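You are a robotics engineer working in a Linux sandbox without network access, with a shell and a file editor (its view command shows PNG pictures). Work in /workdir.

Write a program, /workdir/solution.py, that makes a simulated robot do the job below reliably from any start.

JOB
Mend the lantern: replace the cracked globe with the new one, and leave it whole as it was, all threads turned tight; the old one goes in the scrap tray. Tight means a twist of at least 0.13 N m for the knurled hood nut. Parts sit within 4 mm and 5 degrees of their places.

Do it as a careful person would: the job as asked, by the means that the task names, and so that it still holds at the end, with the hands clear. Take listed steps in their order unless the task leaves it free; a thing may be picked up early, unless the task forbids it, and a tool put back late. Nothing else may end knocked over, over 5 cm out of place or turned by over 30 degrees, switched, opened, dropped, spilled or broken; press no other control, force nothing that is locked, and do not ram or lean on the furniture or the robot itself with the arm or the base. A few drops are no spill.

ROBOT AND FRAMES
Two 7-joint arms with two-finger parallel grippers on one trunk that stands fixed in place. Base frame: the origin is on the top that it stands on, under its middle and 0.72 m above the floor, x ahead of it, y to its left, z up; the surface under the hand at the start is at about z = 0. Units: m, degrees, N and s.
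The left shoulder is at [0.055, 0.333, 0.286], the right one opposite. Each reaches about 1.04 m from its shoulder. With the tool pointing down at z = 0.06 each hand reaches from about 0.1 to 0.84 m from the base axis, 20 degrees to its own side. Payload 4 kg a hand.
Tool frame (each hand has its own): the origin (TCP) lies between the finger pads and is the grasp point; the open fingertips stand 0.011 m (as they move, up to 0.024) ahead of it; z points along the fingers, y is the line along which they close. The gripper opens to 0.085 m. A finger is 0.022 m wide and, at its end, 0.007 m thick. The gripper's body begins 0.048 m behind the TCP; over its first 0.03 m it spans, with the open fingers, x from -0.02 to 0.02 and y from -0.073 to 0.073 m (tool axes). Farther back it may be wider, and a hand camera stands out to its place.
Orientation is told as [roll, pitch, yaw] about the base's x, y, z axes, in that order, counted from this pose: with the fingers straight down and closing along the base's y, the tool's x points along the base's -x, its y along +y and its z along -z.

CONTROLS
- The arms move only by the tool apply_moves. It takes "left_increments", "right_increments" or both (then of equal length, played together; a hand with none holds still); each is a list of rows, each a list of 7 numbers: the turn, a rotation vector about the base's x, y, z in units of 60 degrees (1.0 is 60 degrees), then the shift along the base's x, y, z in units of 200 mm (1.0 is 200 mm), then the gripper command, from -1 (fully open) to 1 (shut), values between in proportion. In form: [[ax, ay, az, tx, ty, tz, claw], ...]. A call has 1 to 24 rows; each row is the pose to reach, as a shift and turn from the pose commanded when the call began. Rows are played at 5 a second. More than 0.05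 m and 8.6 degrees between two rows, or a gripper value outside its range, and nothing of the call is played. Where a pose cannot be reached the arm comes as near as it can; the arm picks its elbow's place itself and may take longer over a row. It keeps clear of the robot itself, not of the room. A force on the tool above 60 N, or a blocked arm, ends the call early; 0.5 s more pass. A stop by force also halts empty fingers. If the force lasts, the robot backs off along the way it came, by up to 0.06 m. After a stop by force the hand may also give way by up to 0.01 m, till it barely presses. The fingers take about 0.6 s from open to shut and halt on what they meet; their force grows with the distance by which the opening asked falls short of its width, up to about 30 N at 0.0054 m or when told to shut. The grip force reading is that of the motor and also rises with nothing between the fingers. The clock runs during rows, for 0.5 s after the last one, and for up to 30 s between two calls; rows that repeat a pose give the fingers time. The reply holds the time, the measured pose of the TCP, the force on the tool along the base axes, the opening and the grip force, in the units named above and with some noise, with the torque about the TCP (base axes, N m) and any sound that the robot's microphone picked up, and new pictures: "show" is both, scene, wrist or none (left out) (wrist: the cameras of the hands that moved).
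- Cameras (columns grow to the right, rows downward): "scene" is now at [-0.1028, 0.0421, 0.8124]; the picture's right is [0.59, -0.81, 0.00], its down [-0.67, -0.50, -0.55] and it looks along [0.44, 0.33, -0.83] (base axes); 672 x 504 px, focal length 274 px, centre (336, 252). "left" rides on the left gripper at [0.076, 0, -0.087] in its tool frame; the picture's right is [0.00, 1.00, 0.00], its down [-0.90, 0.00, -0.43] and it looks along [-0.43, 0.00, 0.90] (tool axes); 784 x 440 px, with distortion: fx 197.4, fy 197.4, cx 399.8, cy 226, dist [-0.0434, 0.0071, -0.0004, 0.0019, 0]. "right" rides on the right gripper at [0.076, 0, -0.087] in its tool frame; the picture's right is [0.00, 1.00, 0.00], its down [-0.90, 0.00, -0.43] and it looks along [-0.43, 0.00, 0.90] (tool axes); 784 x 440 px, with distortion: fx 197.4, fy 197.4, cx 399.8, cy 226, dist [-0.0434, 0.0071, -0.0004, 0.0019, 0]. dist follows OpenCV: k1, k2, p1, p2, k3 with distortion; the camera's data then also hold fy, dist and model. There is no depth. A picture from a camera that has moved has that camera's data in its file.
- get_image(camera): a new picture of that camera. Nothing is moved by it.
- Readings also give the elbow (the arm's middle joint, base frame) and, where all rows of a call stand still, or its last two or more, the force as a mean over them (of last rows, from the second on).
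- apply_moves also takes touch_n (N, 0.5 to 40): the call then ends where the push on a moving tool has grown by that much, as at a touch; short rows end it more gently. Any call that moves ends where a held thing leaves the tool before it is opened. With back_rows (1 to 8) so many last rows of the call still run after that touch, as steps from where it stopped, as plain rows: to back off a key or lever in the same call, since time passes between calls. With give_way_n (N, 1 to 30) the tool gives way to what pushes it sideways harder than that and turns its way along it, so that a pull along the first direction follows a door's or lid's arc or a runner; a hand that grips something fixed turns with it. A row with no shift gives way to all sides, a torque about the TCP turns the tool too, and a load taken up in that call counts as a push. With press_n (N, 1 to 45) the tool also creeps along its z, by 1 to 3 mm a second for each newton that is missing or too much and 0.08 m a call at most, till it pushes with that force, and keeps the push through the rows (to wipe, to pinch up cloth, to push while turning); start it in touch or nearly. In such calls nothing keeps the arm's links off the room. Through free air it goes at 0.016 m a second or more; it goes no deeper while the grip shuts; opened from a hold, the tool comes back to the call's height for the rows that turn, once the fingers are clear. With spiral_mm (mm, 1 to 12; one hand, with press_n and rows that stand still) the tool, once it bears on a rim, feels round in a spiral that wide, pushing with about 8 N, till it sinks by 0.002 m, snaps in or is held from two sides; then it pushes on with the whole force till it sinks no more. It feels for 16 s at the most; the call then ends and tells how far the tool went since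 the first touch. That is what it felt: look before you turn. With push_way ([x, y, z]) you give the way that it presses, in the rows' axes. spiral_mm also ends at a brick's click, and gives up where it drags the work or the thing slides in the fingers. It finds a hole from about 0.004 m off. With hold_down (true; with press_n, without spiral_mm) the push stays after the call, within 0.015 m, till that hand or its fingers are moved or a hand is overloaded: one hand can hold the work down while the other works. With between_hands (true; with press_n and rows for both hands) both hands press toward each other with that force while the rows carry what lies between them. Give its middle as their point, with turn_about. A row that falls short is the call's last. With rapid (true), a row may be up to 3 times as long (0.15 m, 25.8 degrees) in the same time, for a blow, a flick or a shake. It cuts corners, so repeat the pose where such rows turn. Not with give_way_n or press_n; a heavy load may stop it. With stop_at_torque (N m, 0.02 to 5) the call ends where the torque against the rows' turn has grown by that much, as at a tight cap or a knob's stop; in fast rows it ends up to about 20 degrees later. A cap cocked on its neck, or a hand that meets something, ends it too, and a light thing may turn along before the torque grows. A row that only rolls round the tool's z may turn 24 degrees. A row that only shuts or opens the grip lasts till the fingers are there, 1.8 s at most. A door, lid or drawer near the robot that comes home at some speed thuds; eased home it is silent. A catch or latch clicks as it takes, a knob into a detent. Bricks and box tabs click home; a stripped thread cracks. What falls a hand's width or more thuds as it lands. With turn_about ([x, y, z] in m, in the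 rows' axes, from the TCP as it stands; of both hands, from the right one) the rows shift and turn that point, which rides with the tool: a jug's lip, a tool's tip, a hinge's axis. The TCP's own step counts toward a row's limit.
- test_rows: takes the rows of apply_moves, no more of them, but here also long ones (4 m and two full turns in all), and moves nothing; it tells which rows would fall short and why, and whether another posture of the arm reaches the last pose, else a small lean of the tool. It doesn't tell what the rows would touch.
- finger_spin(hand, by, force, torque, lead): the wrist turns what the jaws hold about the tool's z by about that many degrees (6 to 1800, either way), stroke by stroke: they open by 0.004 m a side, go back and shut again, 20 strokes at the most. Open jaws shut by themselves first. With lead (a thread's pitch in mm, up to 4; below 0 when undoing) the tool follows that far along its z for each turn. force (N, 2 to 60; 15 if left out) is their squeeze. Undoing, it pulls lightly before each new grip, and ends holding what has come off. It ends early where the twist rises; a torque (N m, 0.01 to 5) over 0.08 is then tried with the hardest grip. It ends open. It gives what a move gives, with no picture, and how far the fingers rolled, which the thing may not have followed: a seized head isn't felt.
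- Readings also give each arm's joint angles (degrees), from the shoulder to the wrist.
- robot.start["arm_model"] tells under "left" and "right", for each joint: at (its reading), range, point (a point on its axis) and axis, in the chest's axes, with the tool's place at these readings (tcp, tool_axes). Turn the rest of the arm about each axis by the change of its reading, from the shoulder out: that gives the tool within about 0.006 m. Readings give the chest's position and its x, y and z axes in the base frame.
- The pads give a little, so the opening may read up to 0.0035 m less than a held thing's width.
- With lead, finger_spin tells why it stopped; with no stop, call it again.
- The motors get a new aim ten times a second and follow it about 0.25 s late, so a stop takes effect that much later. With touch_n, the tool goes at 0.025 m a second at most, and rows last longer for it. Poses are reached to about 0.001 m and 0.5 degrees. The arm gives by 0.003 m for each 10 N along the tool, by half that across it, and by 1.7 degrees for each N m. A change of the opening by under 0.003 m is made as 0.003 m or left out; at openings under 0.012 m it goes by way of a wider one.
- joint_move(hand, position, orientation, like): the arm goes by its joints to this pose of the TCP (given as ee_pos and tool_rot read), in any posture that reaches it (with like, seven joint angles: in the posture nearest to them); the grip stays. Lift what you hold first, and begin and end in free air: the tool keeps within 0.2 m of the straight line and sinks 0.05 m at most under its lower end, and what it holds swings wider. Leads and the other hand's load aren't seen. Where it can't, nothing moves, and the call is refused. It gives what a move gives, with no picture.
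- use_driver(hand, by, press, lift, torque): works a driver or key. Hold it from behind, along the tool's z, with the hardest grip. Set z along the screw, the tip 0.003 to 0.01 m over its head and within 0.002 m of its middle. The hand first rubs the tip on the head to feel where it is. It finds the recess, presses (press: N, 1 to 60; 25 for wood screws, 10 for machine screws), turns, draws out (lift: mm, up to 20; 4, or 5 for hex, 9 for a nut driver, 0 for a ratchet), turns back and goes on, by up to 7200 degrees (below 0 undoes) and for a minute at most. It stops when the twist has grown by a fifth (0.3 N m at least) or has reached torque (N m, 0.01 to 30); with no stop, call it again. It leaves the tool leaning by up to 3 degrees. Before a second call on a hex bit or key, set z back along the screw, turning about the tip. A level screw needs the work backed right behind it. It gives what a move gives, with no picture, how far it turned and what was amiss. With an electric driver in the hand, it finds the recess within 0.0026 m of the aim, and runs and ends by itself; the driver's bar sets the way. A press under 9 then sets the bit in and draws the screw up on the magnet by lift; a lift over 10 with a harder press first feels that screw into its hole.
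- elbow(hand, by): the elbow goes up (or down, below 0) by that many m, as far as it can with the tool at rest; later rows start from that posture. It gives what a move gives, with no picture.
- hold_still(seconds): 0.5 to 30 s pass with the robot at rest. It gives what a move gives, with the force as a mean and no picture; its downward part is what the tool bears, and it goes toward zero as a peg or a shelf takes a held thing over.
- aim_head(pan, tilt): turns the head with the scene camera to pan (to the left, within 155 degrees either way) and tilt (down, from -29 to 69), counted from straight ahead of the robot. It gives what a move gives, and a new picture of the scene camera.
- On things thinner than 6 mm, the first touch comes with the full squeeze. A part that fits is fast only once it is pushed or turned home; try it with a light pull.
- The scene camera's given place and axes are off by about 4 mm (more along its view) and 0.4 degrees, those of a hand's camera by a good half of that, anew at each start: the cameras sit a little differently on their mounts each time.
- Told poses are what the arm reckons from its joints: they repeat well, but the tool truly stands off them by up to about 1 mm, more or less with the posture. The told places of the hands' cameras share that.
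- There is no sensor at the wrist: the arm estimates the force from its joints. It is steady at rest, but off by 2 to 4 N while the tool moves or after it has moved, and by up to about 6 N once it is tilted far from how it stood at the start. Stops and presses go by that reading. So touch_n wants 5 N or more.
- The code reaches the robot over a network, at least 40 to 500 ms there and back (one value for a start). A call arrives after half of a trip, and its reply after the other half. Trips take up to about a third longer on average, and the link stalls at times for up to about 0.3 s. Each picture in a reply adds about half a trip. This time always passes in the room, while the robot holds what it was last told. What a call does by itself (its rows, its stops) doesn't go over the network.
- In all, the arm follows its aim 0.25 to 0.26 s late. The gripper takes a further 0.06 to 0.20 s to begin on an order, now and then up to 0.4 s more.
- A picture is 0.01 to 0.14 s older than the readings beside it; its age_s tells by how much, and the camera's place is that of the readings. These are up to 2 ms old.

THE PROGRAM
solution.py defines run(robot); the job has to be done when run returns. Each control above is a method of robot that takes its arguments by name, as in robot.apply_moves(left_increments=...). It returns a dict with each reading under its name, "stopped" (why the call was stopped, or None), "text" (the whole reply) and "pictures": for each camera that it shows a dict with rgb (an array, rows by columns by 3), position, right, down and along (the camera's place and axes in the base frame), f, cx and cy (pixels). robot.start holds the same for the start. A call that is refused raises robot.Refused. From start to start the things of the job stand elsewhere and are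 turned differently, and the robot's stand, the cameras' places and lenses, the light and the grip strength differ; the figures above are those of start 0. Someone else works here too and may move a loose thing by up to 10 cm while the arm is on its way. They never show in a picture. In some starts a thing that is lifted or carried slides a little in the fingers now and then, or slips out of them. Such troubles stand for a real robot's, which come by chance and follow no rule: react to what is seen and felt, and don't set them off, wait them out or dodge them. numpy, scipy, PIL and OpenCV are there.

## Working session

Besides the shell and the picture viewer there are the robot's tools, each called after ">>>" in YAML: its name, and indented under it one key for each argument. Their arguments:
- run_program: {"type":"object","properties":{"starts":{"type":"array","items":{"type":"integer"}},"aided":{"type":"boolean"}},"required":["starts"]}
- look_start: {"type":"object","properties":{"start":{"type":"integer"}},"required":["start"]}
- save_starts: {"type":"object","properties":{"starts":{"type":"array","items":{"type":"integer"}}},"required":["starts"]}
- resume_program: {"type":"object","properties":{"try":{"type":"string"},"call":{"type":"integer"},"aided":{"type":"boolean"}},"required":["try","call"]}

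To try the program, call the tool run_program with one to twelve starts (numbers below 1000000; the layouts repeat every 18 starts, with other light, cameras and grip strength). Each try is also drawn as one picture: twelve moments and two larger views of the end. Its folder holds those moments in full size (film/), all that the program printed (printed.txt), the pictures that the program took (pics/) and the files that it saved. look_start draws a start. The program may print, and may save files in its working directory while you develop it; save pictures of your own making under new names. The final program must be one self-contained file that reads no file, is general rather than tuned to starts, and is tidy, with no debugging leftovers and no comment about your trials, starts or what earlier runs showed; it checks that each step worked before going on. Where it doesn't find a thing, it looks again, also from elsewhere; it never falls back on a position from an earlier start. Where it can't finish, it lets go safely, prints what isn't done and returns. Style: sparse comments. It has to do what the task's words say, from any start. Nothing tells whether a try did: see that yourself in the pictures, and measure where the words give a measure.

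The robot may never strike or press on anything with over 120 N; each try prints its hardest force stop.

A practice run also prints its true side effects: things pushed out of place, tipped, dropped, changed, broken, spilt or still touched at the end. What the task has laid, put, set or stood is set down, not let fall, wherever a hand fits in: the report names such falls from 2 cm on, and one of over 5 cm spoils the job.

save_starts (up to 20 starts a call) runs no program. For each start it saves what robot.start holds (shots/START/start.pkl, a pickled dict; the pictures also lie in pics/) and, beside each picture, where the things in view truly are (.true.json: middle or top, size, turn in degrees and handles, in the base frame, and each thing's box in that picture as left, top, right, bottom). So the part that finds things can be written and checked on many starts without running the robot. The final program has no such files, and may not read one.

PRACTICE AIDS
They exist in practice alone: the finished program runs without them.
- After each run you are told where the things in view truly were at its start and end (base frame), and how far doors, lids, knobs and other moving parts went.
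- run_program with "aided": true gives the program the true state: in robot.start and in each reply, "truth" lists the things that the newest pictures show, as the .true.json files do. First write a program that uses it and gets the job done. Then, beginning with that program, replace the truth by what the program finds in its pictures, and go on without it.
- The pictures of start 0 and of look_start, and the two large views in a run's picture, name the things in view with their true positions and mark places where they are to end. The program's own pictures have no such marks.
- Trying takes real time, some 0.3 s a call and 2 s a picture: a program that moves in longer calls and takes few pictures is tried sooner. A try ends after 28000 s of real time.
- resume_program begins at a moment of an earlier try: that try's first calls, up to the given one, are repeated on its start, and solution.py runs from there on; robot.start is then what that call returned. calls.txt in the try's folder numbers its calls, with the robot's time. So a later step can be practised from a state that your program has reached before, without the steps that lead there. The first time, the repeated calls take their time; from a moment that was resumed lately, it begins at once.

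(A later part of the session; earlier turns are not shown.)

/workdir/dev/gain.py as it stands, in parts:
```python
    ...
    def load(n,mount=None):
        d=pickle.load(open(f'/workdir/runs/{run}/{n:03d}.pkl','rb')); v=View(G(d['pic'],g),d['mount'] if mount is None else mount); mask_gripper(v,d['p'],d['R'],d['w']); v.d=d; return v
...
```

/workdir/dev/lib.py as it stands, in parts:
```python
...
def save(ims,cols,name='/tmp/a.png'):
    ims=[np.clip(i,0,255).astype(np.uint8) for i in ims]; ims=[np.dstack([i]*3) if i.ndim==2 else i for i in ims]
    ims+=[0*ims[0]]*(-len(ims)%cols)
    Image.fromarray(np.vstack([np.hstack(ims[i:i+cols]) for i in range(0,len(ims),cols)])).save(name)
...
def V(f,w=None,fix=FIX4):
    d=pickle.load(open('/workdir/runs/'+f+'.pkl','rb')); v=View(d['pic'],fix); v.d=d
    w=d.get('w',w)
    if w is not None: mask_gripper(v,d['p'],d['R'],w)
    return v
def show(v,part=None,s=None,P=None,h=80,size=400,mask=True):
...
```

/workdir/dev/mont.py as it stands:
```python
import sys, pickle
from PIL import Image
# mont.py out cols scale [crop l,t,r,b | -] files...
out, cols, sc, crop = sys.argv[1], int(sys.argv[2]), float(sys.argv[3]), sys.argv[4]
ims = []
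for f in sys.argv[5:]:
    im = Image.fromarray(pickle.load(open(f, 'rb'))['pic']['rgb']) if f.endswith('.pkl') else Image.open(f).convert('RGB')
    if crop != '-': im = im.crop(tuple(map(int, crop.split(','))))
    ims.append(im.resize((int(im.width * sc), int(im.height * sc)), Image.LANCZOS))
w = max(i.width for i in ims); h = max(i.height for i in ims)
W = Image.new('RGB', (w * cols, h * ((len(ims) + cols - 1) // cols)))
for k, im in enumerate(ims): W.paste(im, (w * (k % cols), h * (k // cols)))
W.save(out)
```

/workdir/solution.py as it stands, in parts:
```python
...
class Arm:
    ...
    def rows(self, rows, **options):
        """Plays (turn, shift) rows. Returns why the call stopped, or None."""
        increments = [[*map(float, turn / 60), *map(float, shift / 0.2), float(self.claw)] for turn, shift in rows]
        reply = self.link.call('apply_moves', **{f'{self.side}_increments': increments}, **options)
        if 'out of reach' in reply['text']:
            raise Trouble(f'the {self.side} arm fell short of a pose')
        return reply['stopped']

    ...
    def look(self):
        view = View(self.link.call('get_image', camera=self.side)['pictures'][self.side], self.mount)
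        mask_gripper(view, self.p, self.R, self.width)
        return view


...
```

```bash
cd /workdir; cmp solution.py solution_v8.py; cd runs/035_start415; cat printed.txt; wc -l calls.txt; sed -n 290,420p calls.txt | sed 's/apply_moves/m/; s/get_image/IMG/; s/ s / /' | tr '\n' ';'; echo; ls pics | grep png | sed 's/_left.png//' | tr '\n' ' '
```

```text
Stopped, because the hood nut did not go into its place. Not done: screw the hood nut tight.
759 calls.txt
290 541.3 IMG;291 542.2 m;292 543.2 m;293 544.9 m;294 546.7 m;295 548.5 m;296 550.3 m;297 554.0 m;298 555.2 m;299 556.5 m;300 556.6 IMG;301 557.7 m;302 560.9 m;303 561.0 IMG;304 564.2 m;305 564.3 IMG;306 565.4 m;307 568.0 m;308 569.0 m;309 569.0 IMG;310 570.9 m;311 570.9 IMG;312 573.1 m;313 573.1 IMG;314 575.5 m;315 577.2 m;316 578.9 m;317 579.7 m;318 583.0 m;319 583.0 IMG;320 583.9 m;321 586.1 m;322 587.9 m;323 589.7 m;324 591.4 m;325 594.0 m;326 595.0 m;327 596.4 m;328 596.4 IMG;329 597.8 m;330 598.5 m;331 598.6 IMG;332 603.0 m;333 605.3 m;334 606.8 elbow;335 606.8 IMG;336 609.1 m;337 609.1 IMG;338 611.0 m;339 611.0 IMG;340 613.3 m;341 614.5 m;342 616.1 m;343 616.9 m;344 617.9 m;345 621.2 m;346 621.3 IMG;347 622.2 m;348 622.9 m;349 624.7 m;350 626.5 m;351 627.8 m;352 628.5 m;353 630.1 m;354 630.9 m;355 631.0 IMG;356 633.0 m;357 634.7 m;358 636.5 m;359 638.3 m;360 640.0 m;361 644.1 m;362 644.9 m;363 647.5 m;364 647.5 IMG;365 648.6 m;366 651.4 m;367 652.4 m;368 653.8 m;369 655.8 m;370 659.2 m;371 659.2 IMG;372 662.1 m;373 662.1 IMG;374 665.0 m;375 665.0 IMG;376 667.2 m;377 667.2 IMG;378 670.9 m;379 670.9 IMG;380 672.2 m;381 675.5 m;382 679.0 m;383 679.1 IMG;384 686.2 m;385 687.1 m;386 687.2 IMG;387 690.9 m;388 692.8 m;389 694.2 m;390 694.3 IMG;391 695.8 m;392 695.9 IMG;393 697.7 m;394 697.8 IMG;395 700.0 m;396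 701.8 m;397 703.3 m;398 704.1 m;399 706.6 m;400 706.7 IMG;401 707.6 m;402 708.4 m;403 710.1 m;404 711.9 m;405 713.7 m;406 715.0 m;407 715.8 m;408 717.2 m;409 718.0 m;410 718.0 IMG;411 720.1 m;412 721.9 m;413 723.6 m;414 724.9 m;415 725.7 m;416 727.1 m;417 727.9 m;418 728.0 IMG;419 729.9 m;420 731.0 m;
000 000_right.png 000_scene.png 001_scene.png 007 009 012 014 017 018_scene.png 019_scene.png 023 025 027 030 033 038 045 123 126 128 130 132 137 141 143 144 151 160 161 168 177 178 186 197 198 206 214 220 221 229 236 237 241 244 249 252 254 261 267 270 275 278 282 285 289 295 301 304 307 312 315 320 322 324 331 342 345 347 351 353 355 362 371 374 379 381 383 390 399 409 416 418 420 422 424 429 432 436 438 440 446 457 465 471 477 483 491 498 507 516 526 535 538 547 550 552 554 556 560 563 567 569 570 576 590 596 602 608 616 622 630 637 643 649 655 659 668 670 672 674 676 680 683 687 689 691 696 702 715 726 739 748 754 760 769 778 787 796 805 808 
```

View /workdir/runs/035_start415/film.png

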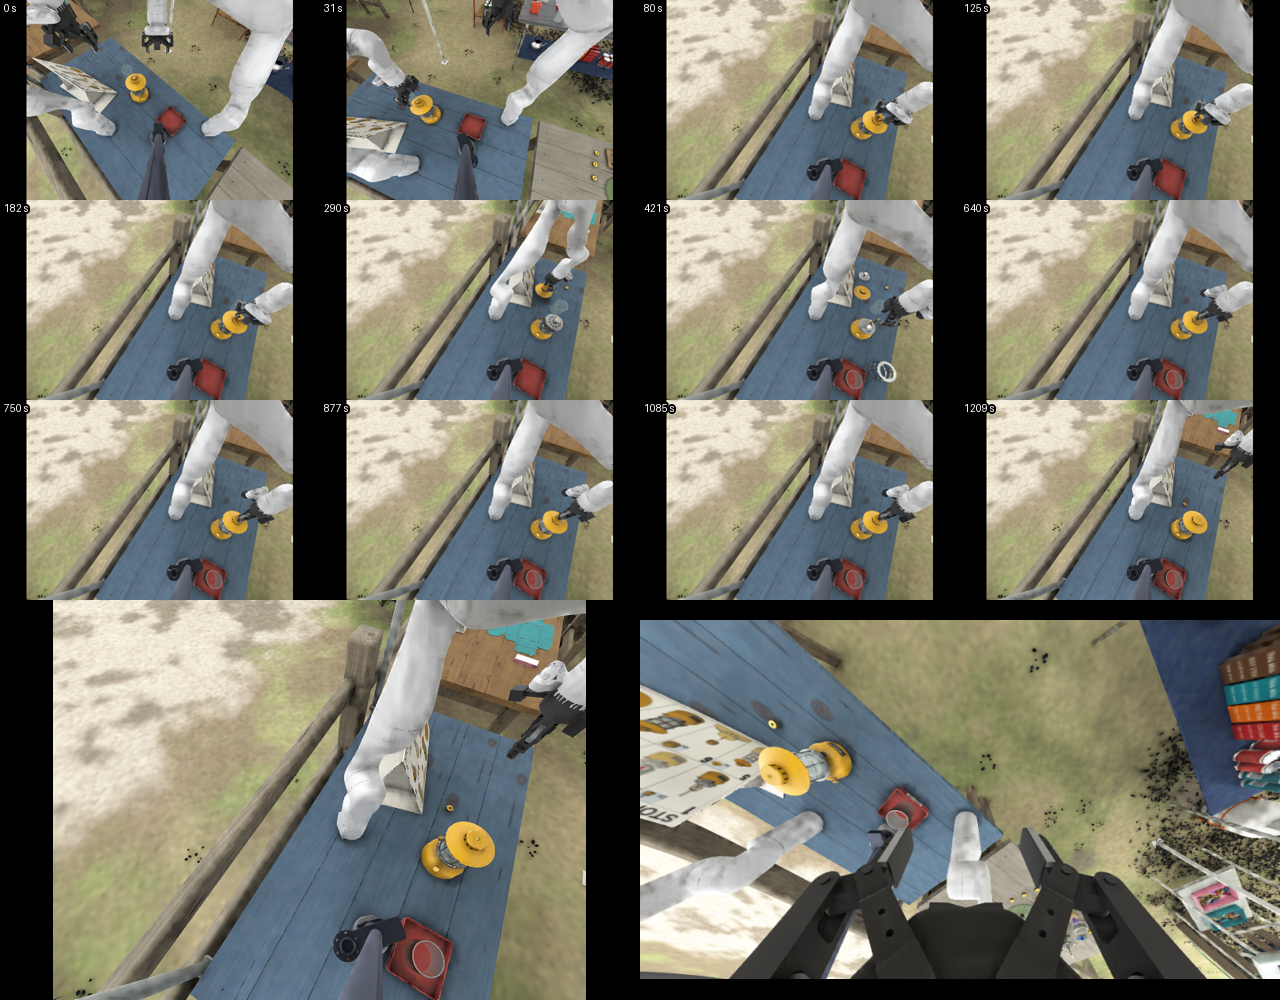

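```bash
cd /workdir/runs/035_start415/pics && python ../../../dev/mont.py /workdir/m415.png 4 1.2 250,90,550,380 045_left.png 123_left.png 126_left.png 128_left.png 137_left.png 141_left.png 144_left.png 151_left.png 381_left.png 383_left.png 390_left.png 399_left.png 409_left.png 436_left.png 440_left.png 446_left.png
```

```text
(no output)
```

View /workdir/m415.png

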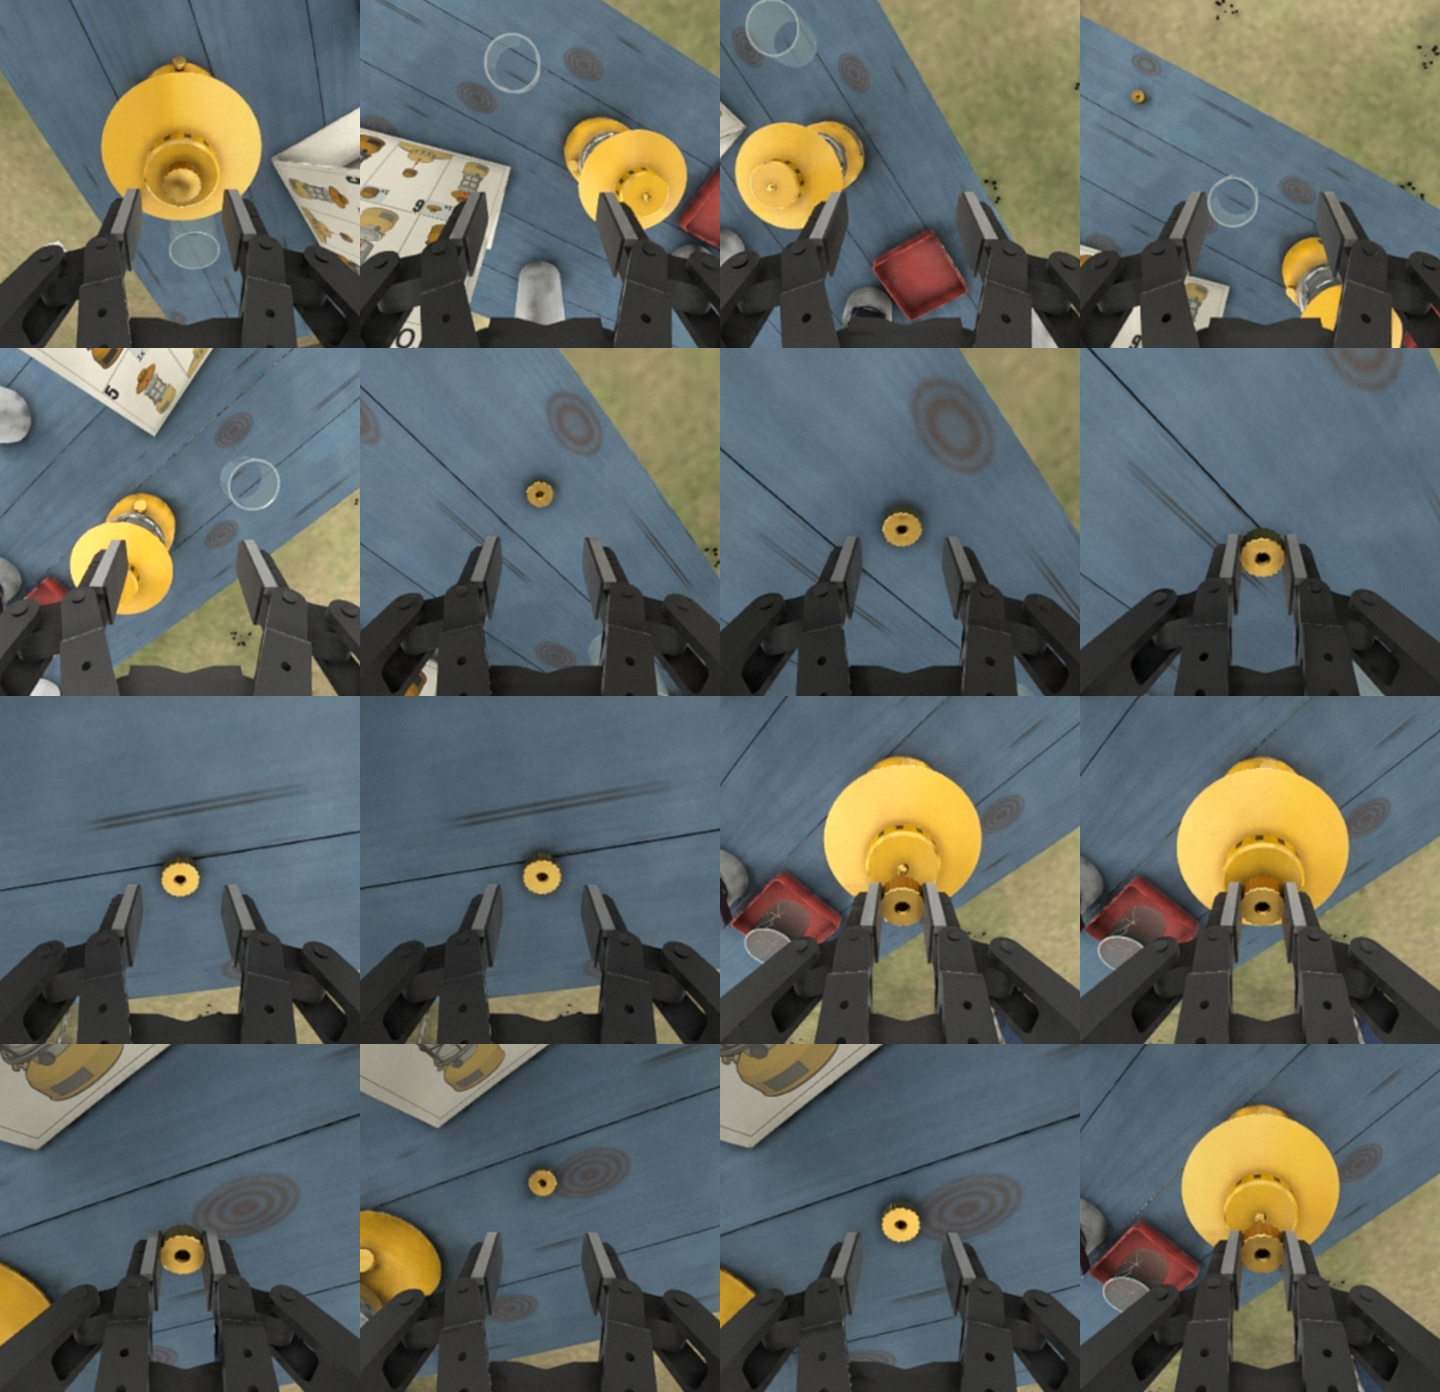

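```bash
cd /workdir
sed -n 108,124p runs/035_start415/calls.txt | tr '\n' ';'; echo; ls runs | grep ^024 | tr '\n' ' '; echo; ls runs/024_start50 | head -8; grep -h DROP runs/024_*/log.txt | cut -c1-220 | head -50; cat dev/e10.py; cat dev/dbg.py dev/zz.py dev/lib.py
```

```text
108 235.4 s apply_moves;109 236.6 s apply_moves;110 236.6 s get_image;111 245.2 s apply_moves;112 248.5 s apply_moves;113 248.6 s get_image;114 250.1 s apply_moves;115 250.2 s get_image;116 250.3 s get_image;117 254.0 s apply_moves;118 255.2 s apply_moves;119 258.3 s apply_moves;120 259.1 s apply_moves;121 260.8 s apply_moves;122 260.9 s get_image;123 262.5 s apply_moves;124 266.9 s apply_moves;
024_start50 024_start51 024_start52 024_start53 024_start54 024_start55 024_start56 024_start57 024_start58 024_start59 024_start60 024_start62 
001s.pkl
005.pkl
008.pkl
010.pkl
012.pkl
015.pkl
016s.pkl
017s.pkl
DROP hood nut back at 0mm 108 {'name': 'knurled hood nut', 'centre': [0.445, 0.214, 0.011], 'size': [0.024, 0.024, 0.016], 'yaw': 156.0, 'tilt': 88, 'foot_top_z': [-0.005, 0.027]}
DROP hood hover at 2mm 154 {'name': 'lantern hood', 'centre': [0.256, 0.283, 0.195], 'size': [0.128, 0.128, 0.036], 'yaw': -135.0, 'tilt': 0, 'foot_top_z': [0.177, 0.213]}
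DROP hood away at 269mm 183 {'name': 'lantern hood', 'centre': [0.506, 0.318, 0.018], 'size': [0.128, 0.128, 0.036], 'yaw': -126.0, 'tilt': 0, 'foot_top_z': [0.0, 0.036]}
DROP heat baffle back at 156mm 215 {'name': 'heat baffle', 'centre': [0.208, 0.139, 0.022], 'size': [0.09, 0.086, 0.036], 'yaw': 127.0, 'tilt': 132, 'foot_top_z': [-0.022, 0.066]}
DROP globe guard back at 163mm 261 {'name': 'globe guard', 'centre': [0.387, 0.214, 0.056], 'size': [0.094, 0.094, 0.083], 'yaw': -120.0, 'tilt': 22, 'foot_top_z': [-0.005, 0.116]}
DROP cracked globe away at 272mm 304 {'name': 'cracked globe', 'centre': [0.445, 0.54, 0.044], 'size': [0.081, 0.081, 0.078], 'yaw': 165.0, 'tilt': 90, 'foot_top_z': [-0.004, 0.091]}
DROP new globe back at 0mm 350 {'name': 'globe', 'centre': [0.198, 0.179, 0.041], 'size': [0.081, 0.081, 0.078], 'yaw': -24.0, 'tilt': 90, 'foot_top_z': [-0.017, 0.098]}
DROP hood nut back at 58mm 99 {'name': 'knurled hood nut', 'centre': [0.391, 0.095, 0.008], 'size': [0.024, 0.024, 0.016], 'yaw': -58.0, 'tilt': 0, 'foot_top_z': [0.0, 0.017]}
DROP hood away at 236mm 131 {'name': 'lantern hood', 'centre': [0.465, 0.243, 0.061], 'size': [0.128, 0.128, 0.036], 'yaw': 72.0, 'tilt': 53, 'foot_top_z': [-0.021, 0.144]}
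DROP heat baffle back at 65mm 171 {'name': 'heat baffle', 'centre': [0.436, 0.031, 0.021], 'size': [0.09, 0.086, 0.036], 'yaw': -170.0, 'tilt': 133, 'foot_top_z': [-0.032, 0.075]}
DROP globe guard back at 91mm 216 {'name': 'globe guard', 'centre': [0.358, -0.065, 0.042], 'size': [0.094, 0.094, 0.083], 'yaw': 38.0, 'tilt': 0, 'foot_top_z': [0.0, 0.083]}
DROP cracked globe away at 99mm 245 {'name': 'cracked globe', 'centre': [0.09, 0.223, 0.041], 'size': [0.081, 0.081, 0.078], 'yaw': -62.0, 'tilt': 90, 'foot_top_z': [-0.01, 0.091]}
DROP hood nut away at 116mm 108 {'name': 'knurled hood nut', 'centre': [0.4, 0.081, 0.008], 'size': [0.024, 0.024, 0.016], 'yaw': -172.0, 'tilt': 0, 'foot_top_z': [0.0, 0.017]}
DROP hood away at 159mm 136 {'name': 'lantern hood', 'centre': [0.356, 0.291, 0.018], 'size': [0.128, 0.128, 0.036], 'yaw': 104.0, 'tilt': 180, 'foot_top_z': [0.0, 0.036]}
DROP heat baffle hover at 1mm 176 {'name': 'heat baffle', 'centre': [0.311, 0.141, 0.191], 'size': [0.09, 0.086, 0.036], 'yaw': 39.0, 'tilt': 0, 'foot_top_z': [0.173, 0.209]}
DROP heat baffle away at 66mm 205 {'name': 'heat baffle', 'centre': [0.403, -0.043, 0.022], 'size': [0.09, 0.086, 0.036], 'yaw': 112.0, 'tilt': 132, 'foot_top_z': [-0.036, 0.079]}
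DROP hood nut away at 107mm 109 {'name': 'knurled hood nut', 'centre': [0.352, 0.304, 0.008], 'size': [0.024, 0.024, 0.016], 'yaw': 3.0, 'tilt': 0, 'foot_top_z': [0.0, 0.017]}
DROP hood away at 240mm 139 {'name': 'lantern hood', 'centre': [0.448, 0.313, 0.018], 'size': [0.128, 0.128, 0.036], 'yaw': -131.0, 'tilt': 0, 'foot_top_z': [0.0, 0.036]}
DROP heat baffle away at 167mm 169 {'name': 'heat baffle', 'centre': [0.398, 0.235, 0.023], 'size': [0.09, 0.086, 0.036], 'yaw': -128.0, 'tilt': 3, 'foot_top_z': [0.002, 0.044]}
DROP globe guard back at 219mm 203 {'name': 'globe guard', 'centre': [0.519, 0.23, 0.042], 'size': [0.094, 0.094, 0.083], 'yaw': 51.0, 'tilt': 180, 'foot_top_z': [0.0, 0.083]}
DROP cracked globe away at 246mm 247 {'name': 'cracked globe', 'centre': [-1.66, 0.389, -0.679], 'size': [0.081, 0.081, 0.078], 'yaw': 4.0, 'tilt': 90, 'foot_top_z': [-0.724, -0.634]}
DROP new globe back at 123mm 279 {'name': 'globe', 'centre': [0.092, 0.036, 0.039], 'size': [0.081, 0.081, 0.078], 'yaw': 93.0, 'tilt': 180, 'foot_top_z': [0.0, 0.078]}
DROP hood nut back at 29mm 110 {'name': 'knurled hood nut', 'centre': [0.435, 0.3, 0.008], 'size': [0.024, 0.024, 0.016], 'yaw': -16.0, 'tilt': 0, 'foot_top_z': [0.0, 0.017]}
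DROP hood hover at 2mm 138 {'name': 'lantern hood', 'centre': [0.255, 0.282, 0.195], 'size': [0.128, 0.128, 0.036], 'yaw': -135.0, 'tilt': 0, 'foot_top_z': [0.177, 0.213]}
DROP hood away at 228mm 167 {'name': 'lantern hood', 'centre': [0.439, 0.314, 0.018], 'size': [0.128, 0.128, 0.036], 'yaw': -140.0, 'tilt': 0, 'foot_top_z': [0.0, 0.036]}
DROP heat baffle back at 188mm 197 {'name': 'heat baffle', 'centre': [0.478, 0.251, 0.026], 'size': [0.09, 0.086, 0.036], 'yaw': -131.0, 'tilt': 11, 'foot_top_z': [-0.001, 0.053]}
DROP globe guard back at 131mm 239 {'name': 'globe guard', 'centre': [0.41, 0.231, 0.045], 'size': [0.094, 0.094, 0.083], 'yaw': -110.0, 'tilt': 90, 'foot_top_z': [-0.012, 0.103]}
DROP cracked globe away at 96mm 285 {'name': 'cracked globe', 'centre': [0.262, 0.542, 0.041], 'size': [0.081, 0.081, 0.078], 'yaw': 87.0, 'tilt': 90, 'foot_top_z': [-0.015, 0.097]}
DROP new globe back at 27mm 332 {'name': 'globe', 'centre': [0.194, 0.199, 0.041], 'size': [0.081, 0.081, 0.078], 'yaw': 150.0, 'tilt': 90, 'foot_top_z': [-0.001, 0.082]}
DROP hood nut hover at 0mm 102 {'name': 'knurled hood nut', 'centre': [0.311, 0.142, 0.227], 'size': [0.024, 0.024, 0.016], 'yaw': -72.0, 'tilt': 0, 'foot_top_z': [0.219, 0.235]}
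DROP hood nut away at 100mm 137 {'name': 'knurled hood nut', 'centre': [0.42, 0.104, 0.008], 'size': [0.024, 0.024, 0.016], 'yaw': 14.0, 'tilt': 0, 'foot_top_z': [0.0, 0.017]}
DROP hood away at 100mm 167 {'name': 'lantern hood', 'centre': [0.439, 0.179, 0.025], 'size': [0.128, 0.128, 0.036], 'yaw': 62.0, 'tilt': 159, 'foot_top_z': [-0.021, 0.071]}
DROP heat baffle away at 130mm 207 {'name': 'heat baffle', 'centre': [1.806, -1.034, -0.702], 'size': [0.09, 0.086, 0.036], 'yaw': 108.0, 'tilt': 0, 'foot_top_z': [-0.72, -0.684]}
DROP globe guard back at 0mm 234 {'name': 'globe guard', 'centre': [0.439, -0.389, -0.678], 'size': [0.094, 0.094, 0.083], 'yaw': 1.0, 'tilt': 180, 'foot_top_z': [-0.72, -0.637]}
DROP cracked globe away at 178mm 261 {'name': 'cracked globe', 'centre': [-0.075, 0.08, 0.041], 'size': [0.081, 0.081, 0.078], 'yaw': 14.0, 'tilt': 90, 'foot_top_z': [-0.015, 0.096]}
DROP hood nut hover at 2mm 111 {'name': 'knurled hood nut', 'centre': [0.254, 0.283, 0.227], 'size': [0.024, 0.024, 0.016], 'yaw': -35.0, 'tilt': 0, 'foot_top_z': [0.219, 0.235]}
DROP hood nut away at 47mm 143 {'name': 'knurled hood nut', 'centre': [0.593, 0.328, 0.008], 'size': [0.024, 0.024, 0.016], 'yaw': 44.0, 'tilt': 180, 'foot_top_z': [0.0, 0.017]}
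DROP heat baffle away at 122mm 214 {'name': 'heat baffle', 'centre': [0.374, 0.273, 0.023], 'size': [0.09, 0.086, 0.036], 'yaw': 22.0, 'tilt': 6, 'foot_top_z': [-0.001, 0.046]}
DROP globe guard back at 163mm 249 {'name': 'globe guard', 'centre': [0.356, 0.195, 0.047], 'size': [0.094, 0.094, 0.083], 'yaw': 82.0, 'tilt': 90, 'foot_top_z': [-0.018, 0.113]}
DROP hood nut away at 120mm 106 {'name': 'knurled hood nut', 'centre': [0.476, 0.15, 0.008], 'size': [0.024, 0.024, 0.016], 'yaw': -163.0, 'tilt': 0, 'foot_top_z': [0.0, 0.017]}
DROP hood nut hover at 1mm 98 {'name': 'knurled hood nut', 'centre': [0.12, 0.121, 0.227], 'size': [0.024, 0.024, 0.016], 'yaw': -18.0, 'tilt': 0, 'foot_top_z': [0.219, 0.235]}
DROP hood nut away at 72mm 129 {'name': 'knurled hood nut', 'centre': [0.229, -0.069, 0.008], 'size': [0.024, 0.024, 0.016], 'yaw': -14.0, 'tilt': 180, 'foot_top_z': [0.0, 0.017]}
DROP hood hover at 0mm 169 {'name': 'lantern hood', 'centre': [0.119, 0.118, 0.195], 'size': [0.128, 0.128, 0.036], 'yaw': -112.0, 'tilt': 0, 'foot_top_z': [0.177, 0.213]}
DROP hood away at 141mm 196 {'name': 'lantern hood', 'centre': [0.269, 0.175, 0.018], 'size': [0.128, 0.128, 0.036], 'yaw': -79.0, 'tilt': 0, 'foot_top_z': [0.0, 0.036]}
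DROP heat baffle hover at 0mm 227 {'name': 'heat baffle', 'centre': [0.12, 0.12, 0.191], 'size': [0.09, 0.086, 0.036], 'yaw': -104.0, 'tilt': 0, 'foot_top_z': [0.173, 0.209]}
DROP heat baffle away at 116mm 254 {'name': 'heat baffle', 'centre': [0.75, -0.576, -0.702], 'size': [0.09, 0.086, 0.036], 'yaw': -102.0, 'tilt': 0, 'foot_top_z': [-0.72, -0.684]}
DROP globe guard away at 138mm 283 {'name': 'globe guard', 'centre': [0.272, 0.025, -0.678], 'size': [0.094, 0.094, 0.083], 'yaw': -166.0, 'tilt': 180, 'foot_top_z': [-0.72, -0.637]}
DROP new globe back at 129mm 349 {'name': 'globe', 'centre': [0.18, 0.303, 0.041], 'size': [0.081, 0.081, 0.078], 'yaw': 55.0, 'tilt': 90, 'foot_top_z': [-0.013, 0.095]}
DROP hood nut hover at 2mm 102 {'name': 'knurled hood nut', 'centre': [0.382, 0.212, 0.227], 'size': [0.024, 0.024, 0.016], 'yaw': -80.0, 'tilt': 0, 'foot_top_z': [0.219, 0.235]}
DROP hood nut away at 19mm 134 {'name': 'knurled hood nut', 'centre': [0.731, -0.024, -0.709], 'size': [0.024, 0.024, 0.016], 'yaw': -149.0, 'tilt': 88, 'foot_top_z': [-0.725, -0.693]}


def run(robot):
    job = Job(robot)
    job.survey()
    rng = np.random.default_rng(int(abs(job.centre[0]) * 1e7) % 100000)
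    arm = job.arm
    TN = {'hood nut': 'knurled hood nut', 'hood': 'lantern hood', 'new globe': 'globe'}
    for part in (NUT, HOOD, BAFFLE, GUARD, OLD_GLOBE, NEW_GLOBE):
        for attempt in range(3):
            try:
                job.unscrew() if part is NUT else job.pick(part)
                job.lift_off()
                over = job.pose_for
                mode = rng.choice(['away', 'back', 'hover'], p=[.45, .35, .2]) if attempt == 0 else 'away'
                if part in (NEW_GLOBE, OLD_GLOBE, GUARD) and mode == 'hover': mode = 'back'
                if part is OLD_GLOBE: mode = 'away'
                if part is NEW_GLOBE: mode = 'back'
                foot = job.tray if part is OLD_GLOBE else job.parking_place()
                far = job.pose_for(foot + 0.242 * UP, job.stance_at(part, foot))
                seat = at_height(job.centre, part.seat)
                top = job.pose_for(at_height(seat, 0.244), job.stance_at(part, seat))
                share = rng.uniform(0.1, 1)
                if mode == 'hover':
                    job.travel(top[0] + np.r_[rng.normal(0, .001, 2), -rng.uniform(0, .012)], top[1]); poses = [(arm.p, arm.R)] * 2; k = 0
                else:
                    if part is NEW_GLOBE: arm.rise(0.21)
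                    elif mode == 'back': job.travel(*far)
                    else: arm.rise(0.019)
                    poses = arm.sweep(arm.solve(arm.p, arm.R), arm.solve(*(far if mode == 'away' else top)), 0.035)
                    k = int(share * min(len(poses), 20) - 0.01); poses = (poses + poses[-1:] * 3)[:k + 3]
                p, R = arm.p, arm.R
                wide = max(-1, 1 - 2 * (part.width + 0.012) / FULL_OPEN)
                inc = [[*map(float, turn_between(R, B) / 60), *map(float, (q - p) / 0.2), float(wide if i >= k - 1 else 1)] for i, (q, B) in enumerate(poses)]
                arm.claw = wide
                job.link.call('apply_moves', **{f'{arm.side}_increments': inc})
                where = f'{mode} at {dist(poses[k][0] + poses[k][1] @ job.hold.foot, job.centre) * 1000:.0f}mm'
            except Dropped:
                where = 'REAL'
            job.hold = None
            near = arm.p
            arm.rise(max(0.01, 0.36 - arm.p[2]))
            arm.grip(FULL_OPEN)
            name = TN.get(part.name, part.name); TRUTH.pop(name, None)
            n0 = job.link.n
            list(job.views_round(at_height(near, 0), 0.38))
            job.head_views([bearing(near)])
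            t = TRUTH.get(name)
            if t is None:
                print(part.name, where, 'GONE'); break
            c = np.array(t['centre'])
            print(f"{part.name} {where} #{n0}: r{dist(c, job.centre) * 1000:.0f} moved{dist(c, near) * 1000:.0f} z{c[2] * 1000:.0f} tilt{t['tilt']}")
            print('DROP', part.name, where, n0, t, file=LOG)
            if c[2] < 0.07:
                job.bench.stand(part.name, at_height(c, 0), max(part.radius, part.height * .6), max(part.height, 2 * c[2]))
                if t['tilt'] > 10 and 0.2 < dist(c, arm.base) < 0.7:
                    for turn, lean in ((0, 0), (90, 15), (-90, 15)):
                        p = at_height(c, 0.16 if part is NUT else 0.2); R = job.upright(p, turn, lean)
                        if strain(arm.solve(p, R)) < np.inf and job.route(p, R):
                            job.travel(p, R); arm.look()
                    arm.rise(0.1)
                break
            if t['tilt'] > 5 or part is NEW_GLOBE:
                return
            job.note(part, at_height(c, c[2] - part.height / 2))
import pickle, time
T0 = time.time()
np.set_printoptions(precision=2, suppress=True, linewidth=200)
_call = Link.call
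MOUNT = [np.zeros(6)]
LOG = open('log.txt', 'w', buffering=1)
VERBOSE = [False]
TRUTH, SEEN = {}, {}
def _logged(self, control, **a):
    r = _call(self, control, **a)
    self.n = getattr(self, 'n', 0) + 1
    if control == 'get_image':
        cam = a['camera']; rd = self.readings
        d = dict(pic=r['pictures'][cam], truth=r.get('truth'))
        if cam != 'scene':
            d.update(p=np.array(rd[cam + '_ee_pos']), w=rd[cam + '_grip_width'], R=Rotation.from_euler('xyz', rd[cam + '_tool_rot'], degrees=True).as_matrix() @ FINGERS_DOWN)
        d['mount'] = MOUNT[0]
        pickle.dump(d, open(f'{self.n:03d}.pkl', 'wb'))
    if control == 'aim_head':
        pickle.dump(dict(pic=r['pictures']['scene'], truth=r.get('truth')), open(f'{self.n:03d}s.pkl', 'wb'))
    for t in r.get('truth') or []:
        if 'centre' not in t or 'tilt' not in t: continue
        now = (t['centre'], t['yaw'], t['tilt']); TRUTH[t['name']] = t
        old = SEEN.setdefault(t['name'], now)
        if np.abs(np.subtract(old[0], now[0])).max() > 0.0012 or abs(old[2] - now[2]) > 1:
            print(f"   #{self.n} T {t['name']} {t['centre']} yaw {t['yaw']} tilt {t['tilt']}", file=LOG); SEEN[t['name']] = now
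    if control not in ('test_rows', 'get_image', 'aim_head'):
        ex = [l[:200].replace('the force on the tool changed by as much as was asked', 'TOUCH').split('; the commanded')[0] for l in r['text'].split('\n') if not l.startswith(('left_', 'right_', 'time', 'chest', 'head', 'truth', 'left joints', 'right joints', 'hardest', 'stops so'))]
        side = a.get('hand') or ('right' if 'right_increments' in a else 'left')
        if True:
            g = lambda k: np.array(r[f'{side}_{k}'])
            print(f"#{self.n} [{r['time']:.0f}] {control[:5]} {side[0]} p={(g('ee_pos')*1000).round(1).tolist()} r={r[side+'_tool_rot']} F={r[side+'_force']} Tz={g('torque')[2]} w={g('grip_width')*1000:.1f} q={g('joint angles').round().astype(int).tolist()}".replace(', ', ','), *ex, file=LOG)
        if control != 'elbow' and 'rose to the torque' not in r['text'] and (VERBOSE[0] or any(w in r['text'] for w in ('heard', 'reach', 'left the', 'blocked')) or (r['stopped'] and 'as much as was asked' not in r['stopped'] and 'torque grew' not in r['stopped'])): print(f"#{self.n} [{r['time']:.0f}]", *ex)
    return r
Link.call = _logged
def tr(link, *names):
    for t in link.readings.get('truth') or []:
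        if t['name'] in names: print('    T', t['name'], t['centre'], t['yaw'], t['tilt'], t['foot_top_z'])

def _fmt(x):
    if isinstance(x, Part): return x.name
    if isinstance(x, Sighting): return f'<{(x.foot*1000).round(1).tolist()} t{tilt_of(x.axis):.1f} s{x.support:.2f}>'
    if isinstance(x, np.ndarray): return str((x * 1000).round(1).tolist()) if x.size == 3 else '..'
    if isinstance(x, Stance): return f'St({x.yaw:.0f},{x.grip.lean},{np.sign(x.grip.offset[1]):.0f})'
    if isinstance(x, float): return f'{x:.4f}'
    if isinstance(x, (tuple, list)): return '(' + ','.join(map(_fmt, x[:3])) + ')'
    return 'V' if isinstance(x, View) else str(x)[:30]
def _wrap(name, loud):
    f = getattr(Job, name)
    def g(self, *a, **k):
        r = f(self, *a, **k)
        extra = ''
        if name == 'look_in_hand': extra = f' foot {_fmt(self.hold.foot)} ax {np.degrees(self.hold.axis).round(1).tolist()}'
        if name in ('measure_rod', 'over_nut', 'survey', 'follow_lantern'): extra = ' C ' + _fmt(self.centre)
        if name == 'calibrate': MOUNT[0] = self.arm.mount; extra = f' mount {(self.arm.mount * [1e3, 1e3, 1e3, 1, 1, 1]).round(2).tolist()}'
        if name in ('hunt',): extra = ' at ' + _fmt(self.where[a[0]]); loud_ = True
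        if name == 'measure_tray': extra = ' ' + _fmt(self.tray)
        if name == 'survey':
            extra += f' tray {_fmt(self.tray)} globe {_fmt(self.where[NEW_GLOBE])}'
            pickle.dump((self.bench.ground, self.bench.room, self.bench.clutter.data), open('map.pk', 'wb'))
        line = f"#{self.link.n} [{self.link.readings['time']:.0f}] {name}({','.join(map(_fmt, a))}) -> {_fmt(r)}{extra}".replace(', ', ',')
        print(line, file=LOG)
        if loud or name == 'hunt' or (name in ('put_on', 'scrap', 'close_in') and not r): print(line)
        return r
    setattr(Job, name, g)
if 'Job' in globals():
    for _n in 'off_seat calibrate follow_lantern close_in sight measure_rod stance_to_take look_in_hand feel_down over_nut set_down sits_well line_up pick seat start_thread hunt unscrew nut_comes_away'.split(): _wrap(_n, False)
    for _n in 'survey put_aside scrap put_on back_away measure_tray parking_place'.split(): _wrap(_n, False)
    _wrap('tighten', True)

def _ti(self, *a):
    Exception.__init__(self, *a); print('TROUBLE', *a, file=LOG); print('TROUBLE', *a)
Trouble.__init__ = _ti


_run = run
def run(robot):
    import traceback
    try:
        _run(robot)
    except Exception as e:
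        traceback.print_exc(file=LOG)
        print('CRASH', repr(e), [(f.name, f.lineno) for f in traceback.extract_tb(e.__traceback__) if f.name not in ('g', 'run')][-5:])
import sys,pickle,json,glob
for _f in sorted(glob.glob('/workdir/src/*.py')): exec(compile(open(_f).read(),_f,'exec'))
from PIL import Image
def start(s): return pickle.load(open(f'/workdir/shots/{s}/start.pkl','rb'))
def truth(s):
    T={}
    for ss in (s%18,s%18+18,s):
      for c in ('scene','left','right'):
        j=json.load(open(f'/workdir/shots/{ss}/pics/000_{c}.true.json'))
        for t in (j if isinstance(j,list) else j.get('things',j.get('truth'))): T[t['name']]=t
    return T
def save(ims,cols,name='/tmp/a.png'):
    ims=[np.clip(i,0,255).astype(np.uint8) for i in ims]; ims=[np.dstack([i]*3) if i.ndim==2 else i for i in ims]
    ims+=[0*ims[0]]*(-len(ims)%cols)
    Image.fromarray(np.vstack([np.hstack(ims[i:i+cols]) for i in range(0,len(ims),cols)])).save(name)
FIX4=np.array([-.00038,-.00075,-.0077,.08,.17,.04])
np.set_printoptions(precision=2,suppress=True,linewidth=170)
def V(f,w=None,fix=FIX4):
    d=pickle.load(open('/workdir/runs/'+f+'.pkl','rb')); v=View(d['pic'],fix); v.d=d
    w=d.get('w',w)
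    if w is not None: mask_gripper(v,d['p'],d['R'],w)
    return v
def show(v,part=None,s=None,P=None,h=80,size=400,mask=True):
    sc=size/(2*h)
    u=v.project(P if P is not None else s.foot+s.axis*part.rings[0][1]).round().astype(int)
    rgb=v.picture['rgb'].copy()
    if mask: rgb[...,1]=np.where(v.hidden,np.minimum(rgb[...,1].astype(int)+40,255),rgb[...,1])
    im=np.array(Image.fromarray(rgb).crop((u[0]-h,u[1]-h,u[0]+h,u[1]+h)).resize((size,size),Image.BICUBIC))
    if part and s:
      for r,z,_ in part.rings:
        for p in (v.project(circle(s.foot,s.axis,r,z,40 if r>.02 else 12))-u+h+.5)*sc-.5: cv2.circle(im,tuple(p.round().astype(int)),1,(255,0,0),-1)
    return im
```

```bash
cd /workdir && sed -n 84,104p runs/035_start415/calls.txt | sed 's/apply_moves/m/; s/get_image/IMG/; s/ s / /' | tr '\n' ';'; echo; grep -h -B1 -A0 "left the tool" runs/02[5-8]_*/log.txt runs/03[0-2]_*/log.txt | grep "left the tool" | sed -E 's/ r=.* w=/ w=/; s/ q=\[[^]]*\]//; s/: the held thing left the tool//' | cut -c1-150; cat dev/ed.py
```

```text
84 188.8 m;85 190.0 m;86 191.2 m;87 196.0 m;88 197.0 m;89 201.8 m;90 202.9 m;91 206.9 m;92 208.5 m;93 209.7 m;94 211.7 m;95 212.7 m;96 213.9 m;97 217.2 m;98 217.3 IMG;99 219.5 m;100 219.6 IMG;101 222.4 m;102 222.4 IMG;103 224.6 m;104 224.7 IMG;
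#283 [550] apply l p=[605.5,339.1,76.0] w=0.0 stopped in row 1 (left hand)
#223 [457] apply l p=[673.6,730.1,113.4] w=0.0 stopped in row 4 (left hand)
#224 [458] apply l p=[673.0,729.9,124.1] w=0.0 stopped in row 1 (left hand)
#134 [290] apply l p=[255.0,282.6,234.9] w=5.5 stopped in row 4 (left hand)
#130 [289] apply l p=[310.9,141.3,278.3] w=14.3 stopped in row 5 (left hand)
#279 [593] apply l p=[590.3,520.1,66.7] w=42.7 stopped in row 1 (left hand)
#127 [305] apply l p=[382.1,212.8,234.5] w=15.2 stopped in row 4 (left hand)
#385 [802] apply l p=[603.6,494.2,74.1] w=43.2 stopped in row 4 (left hand)
#111 [248] apply l p=[69.6,356.3,393.9] w=42.9 the left upper arm leant on something, up to 34 N heard: thud, thud stopped in row 13 (left hand)
#255 [486] apply l p=[634.8,463.4,60.8] w=14.8 stopped in row 4 (left hand)
#151 [382] apply r p=[250.6,-35.9,239.1] w=6.6 stopped in row 4 (right hand)
#230 [541] apply l p=[621.5,364.0,154.2] w=6.8 stopped in row 4 (left hand)
#132 [303] apply l p=[254.1,353.8,282.7] w=14.7 stopped in row 5 (left hand)
#318 [616] apply r p=[331.3,-293.6,75.8] w=13.9 stopped in row 4 (right hand)
#311 [621] apply l p=[474.8,302.7,45.5] w=14.3 stopped in row 4 (left hand)
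#154 [331] apply l p=[309.3,143.1,283.9] w=14.7 stopped in row 5 (left hand)
#113 [250] apply l p=[67.5,597.4,95.3] w=42.8 stopped in row 12 (left hand)
#154 [342] apply l p=[283.9,253.7,261.0] w=6.4 stopped in row 6 (left hand)
#201 [455] apply l p=[256.2,281.7,214.2] w=70.4 stopped in row 4 (left hand)
#169 [369] apply l p=[255.6,281.7,224.6] w=71.2 stopped in row 5 (left hand)
#275 [603] apply l p=[366.1,30.9,152.1] w=14.8 stopped in row 4 (left hand)
def sub(f,a,b,n=1):
    s=open(f).read(); assert s.count(a)>=1,(f,a); open(f,'w').write(s.replace(a,b) if n==0 else s.replace(a,b,n))
def between(f,a,b,new):
    s=open(f).read(); i=s.index(a); k=s.index(b,i) if b else len(s); open(f,'w').write(s[:i]+new+s[k:])
c='src/c_fit.py'; e='src/e_bench.py'; j='src/f_job.py'; h='src/a_head.py'; d='src/d_arm.py'; b='src/b_view.py'
```

```bash
cd /workdir && cat > dev/tl.py <<'EOF'
exec(open('/workdir/dev/lib.py').read())
import os,collections
out=collections.defaultdict(list)
for f in sorted(glob.glob('/workdir/runs/024_*/[0-9]*.pkl')):
    if f.endswith('s.pkl'): continue
    d=pickle.load(open(f,'rb'))
    for t in d['truth'] or []:
        if t.get('tilt',0)>60 and t['centre'][2]>0 and t['centre'][2]<.07 and t['name'] in ('globe','cracked globe','globe guard','knurled hood nut'):
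            out[(f.split('/')[-2][4:],t['name'],t['tilt']//20*20)].append((f.split('/')[-1][:3],round(float(np.linalg.norm(d['pic']['position']-t['centre'])),2)))
for k,v in out.items():
    v=sorted(v,key=lambda x:x[1]); print(k,len(v),v[:4])
EOF
python dev/tl.py
```

```text
('start50', 'knurled hood nut', 80) 70 [('128', 0.25), ('133', 0.26), ('139', 0.26), ('281', 0.28)]
('start50', 'cracked globe', 80) 21 [('323', 0.25), ('332', 0.26), ('326', 0.27), ('306', 0.44)]
('start50', 'globe', 80) 9 [('368', 0.26), ('371', 0.27), ('375', 0.27), ('360', 0.45)]
('start51', 'cracked globe', 80) 5 [('253', 0.47), ('257', 0.48), ('247', 0.51), ('251', 0.56)]
('start53', 'globe guard', 180) 28 [('221', 0.26), ('224', 0.27), ('229', 0.27), ('236', 0.38)]
('start53', 'globe', 180) 8 [('298', 0.26), ('303', 0.27), ('289', 0.48), ('283', 0.49)]
('start54', 'globe guard', 80) 11 [('258', 0.25), ('263', 0.26), ('269', 0.26), ('275', 0.31)]
('start54', 'globe guard', 100) 18 [('322', 0.38), ('328', 0.38), ('311', 0.4), ('318', 0.4)]
('start54', 'cracked globe', 80) 18 [('303', 0.26), ('306', 0.27), ('311', 0.27), ('300', 0.47)]
('start54', 'globe', 80) 6 [('342', 0.46), ('346', 0.48), ('334', 0.49), ('336', 0.5)]
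('start55', 'cracked globe', 80) 8 [('269', 0.47), ('263', 0.52), ('273', 0.52), ('265', 0.58)]
('start57', 'knurled hood nut', 180) 30 [('162', 0.25), ('166', 0.26), ('171', 0.26), ('269', 0.37)]
('start57', 'globe guard', 80) 11 [('269', 0.25), ('274', 0.26), ('280', 0.26), ('286', 0.3)]
('start59', 'knurled hood nut', 180) 53 [('147', 0.25), ('150', 0.26), ('155', 0.26), ('301', 0.29)]
('start60', 'cracked globe', 80) 17 [('328', 0.41), ('291', 0.43), ('296', 0.43), ('322', 0.43)]
('start60', 'globe', 80) 9 [('319', 0.26), ('322', 0.27), ('328', 0.27), ('302', 0.45)]
```

```bash
cd /workdir && cat > dev/tl2.py <<'EOF'
exec(open('/workdir/dev/lib.py').read())
ims=[]
for run,name,h,ns in (('50','knurled hood nut',30,('128','133','139')),('57','knurled hood nut',30,('162','166')),('50','globe',60,('368','371')),('50','cracked globe',60,('323',)),('54','cracked globe',60,('303','306')),('60','globe',60,('319','322')),('54','globe guard',60,('258','263')),('57','globe guard',60,('269',))):
    for n in ns:
        v=V(f'024_start{run}/{n}',fix=np.zeros(6)); t=[t for t in v.d['truth'] if t['name']==name][0]
        ims.append(show(v,P=np.array(t['centre']),h=h,size=260,mask=False))
save(ims,5)
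EOF
python dev/tl2.py
```

```text
(no output)
```

View /tmp/a.png

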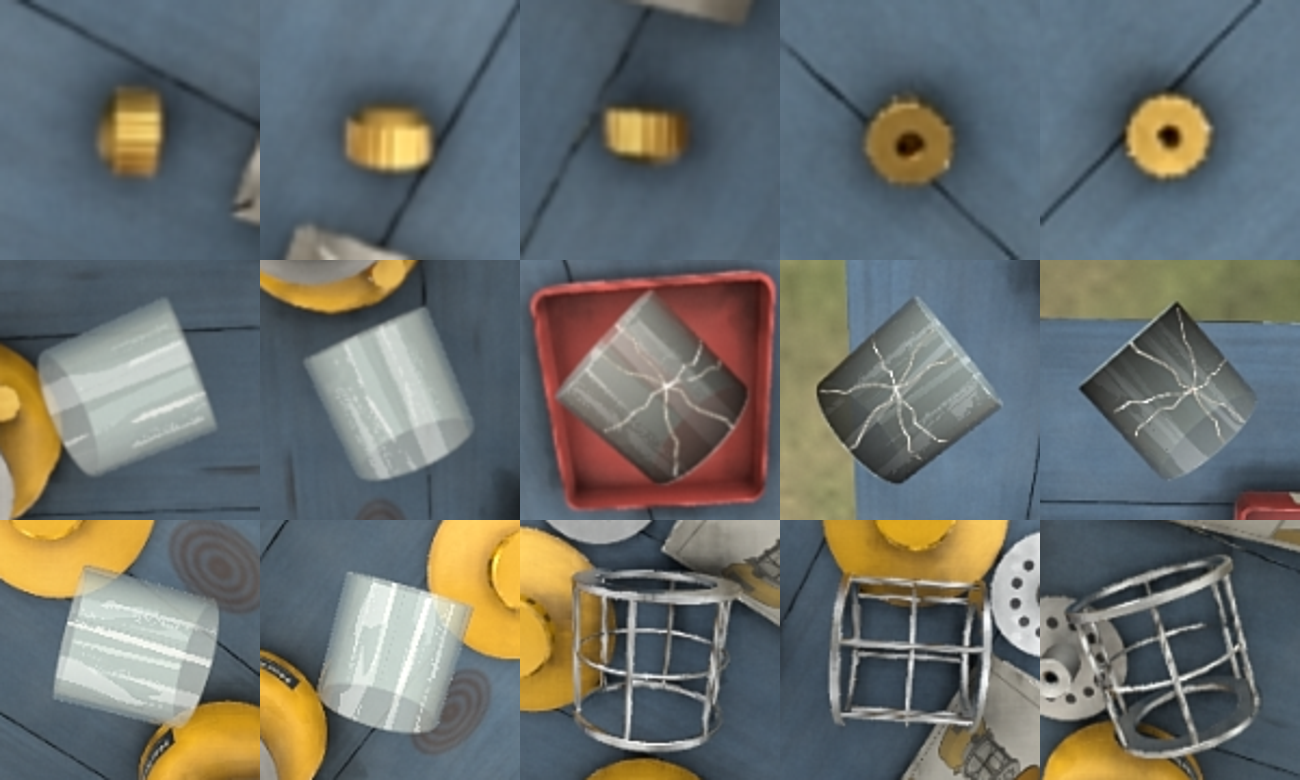

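```bash
cd /workdir && grep -n "^def \|^class " src/b_view.py src/c_fit.py src/e_bench.py | cut -d'(' -f1 | tr '\n' ' '; grep -n "class Grip" src/*.py; python - <<'EOF'
import pickle
d=pickle.load(open('/workdir/runs/024_start50/128.pkl','rb')); print(d.keys())
EOF
grep -h "mount" runs/024_start5[0479]/log.txt runs/024_start60/log.txt runs/024_start5[15]/log.txt | sed 's/.*mount/mount/'
```

```text
src/b_view.py:1:class View: src/b_view.py:41:def plane src/b_view.py:48:def circle src/c_fit.py:1:def is_bench src/c_fit.py:6:def is_yellow src/c_fit.py:11:def is_brass src/c_fit.py:17:def is_red src/c_fit.py:22:def is_steel src/c_fit.py:26:def is_glass src/c_fit.py:32:class Grip: src/c_fit.py:40:class Part: src/c_fit.py:60:def either_way src/c_fit.py:101:class Sighting: src/c_fit.py:107:def finger_reach src/c_fit.py:111:def mask_gripper src/c_fit.py:129:def trace src/c_fit.py:146:def off_edge src/c_fit.py:152:def adjust src/c_fit.py:160:def fit_part src/c_fit.py:195:def ring_scores src/c_fit.py:206:def peaks src/c_fit.py:211:def search_part src/c_fit.py:222:def calibrate src/c_fit.py:245:def sight_rod src/e_bench.py:1:def find_lantern src/e_bench.py:11:def find_tray src/e_bench.py:26:def agreement src/e_bench.py:32:def find_on_bench src/e_bench.py:42:def find_on_lantern src/e_bench.py:53:def bare_bench src/e_bench.py:62:def large_patches src/e_bench.py:67:class Bench: src/e_bench.py:152:def hand_spheres src/e_bench.py:161:def strain src/e_bench.py:171:def is_sound src/e_bench.py:179:class Stance: src/e_bench.py:197:def stances src/c_fit.py:32:class Grip:
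dict_keys(['pic', 'truth', 'p', 'w', 'R', 'mount'])
mount [0.56,-0.67,1.73,-0.02,0.11,-0.12]
mount [0.63,-1.15,-3.25,-0.38,0.1,0.11]
mount [0.99,-3.22,1.65,-0.47,-0.08,0.04]
mount [-1.82,1.72,0.2,-0.2,-0.27,0.15]
mount [-0.97,0.65,-3.38,-0.18,-0.05,0.0]
mount [-0.98,1.23,-4.38,-0.31,0.2,-0.15]
mount [1.64,1.53,-2.67,-0.49,-0.02,0.07]
```

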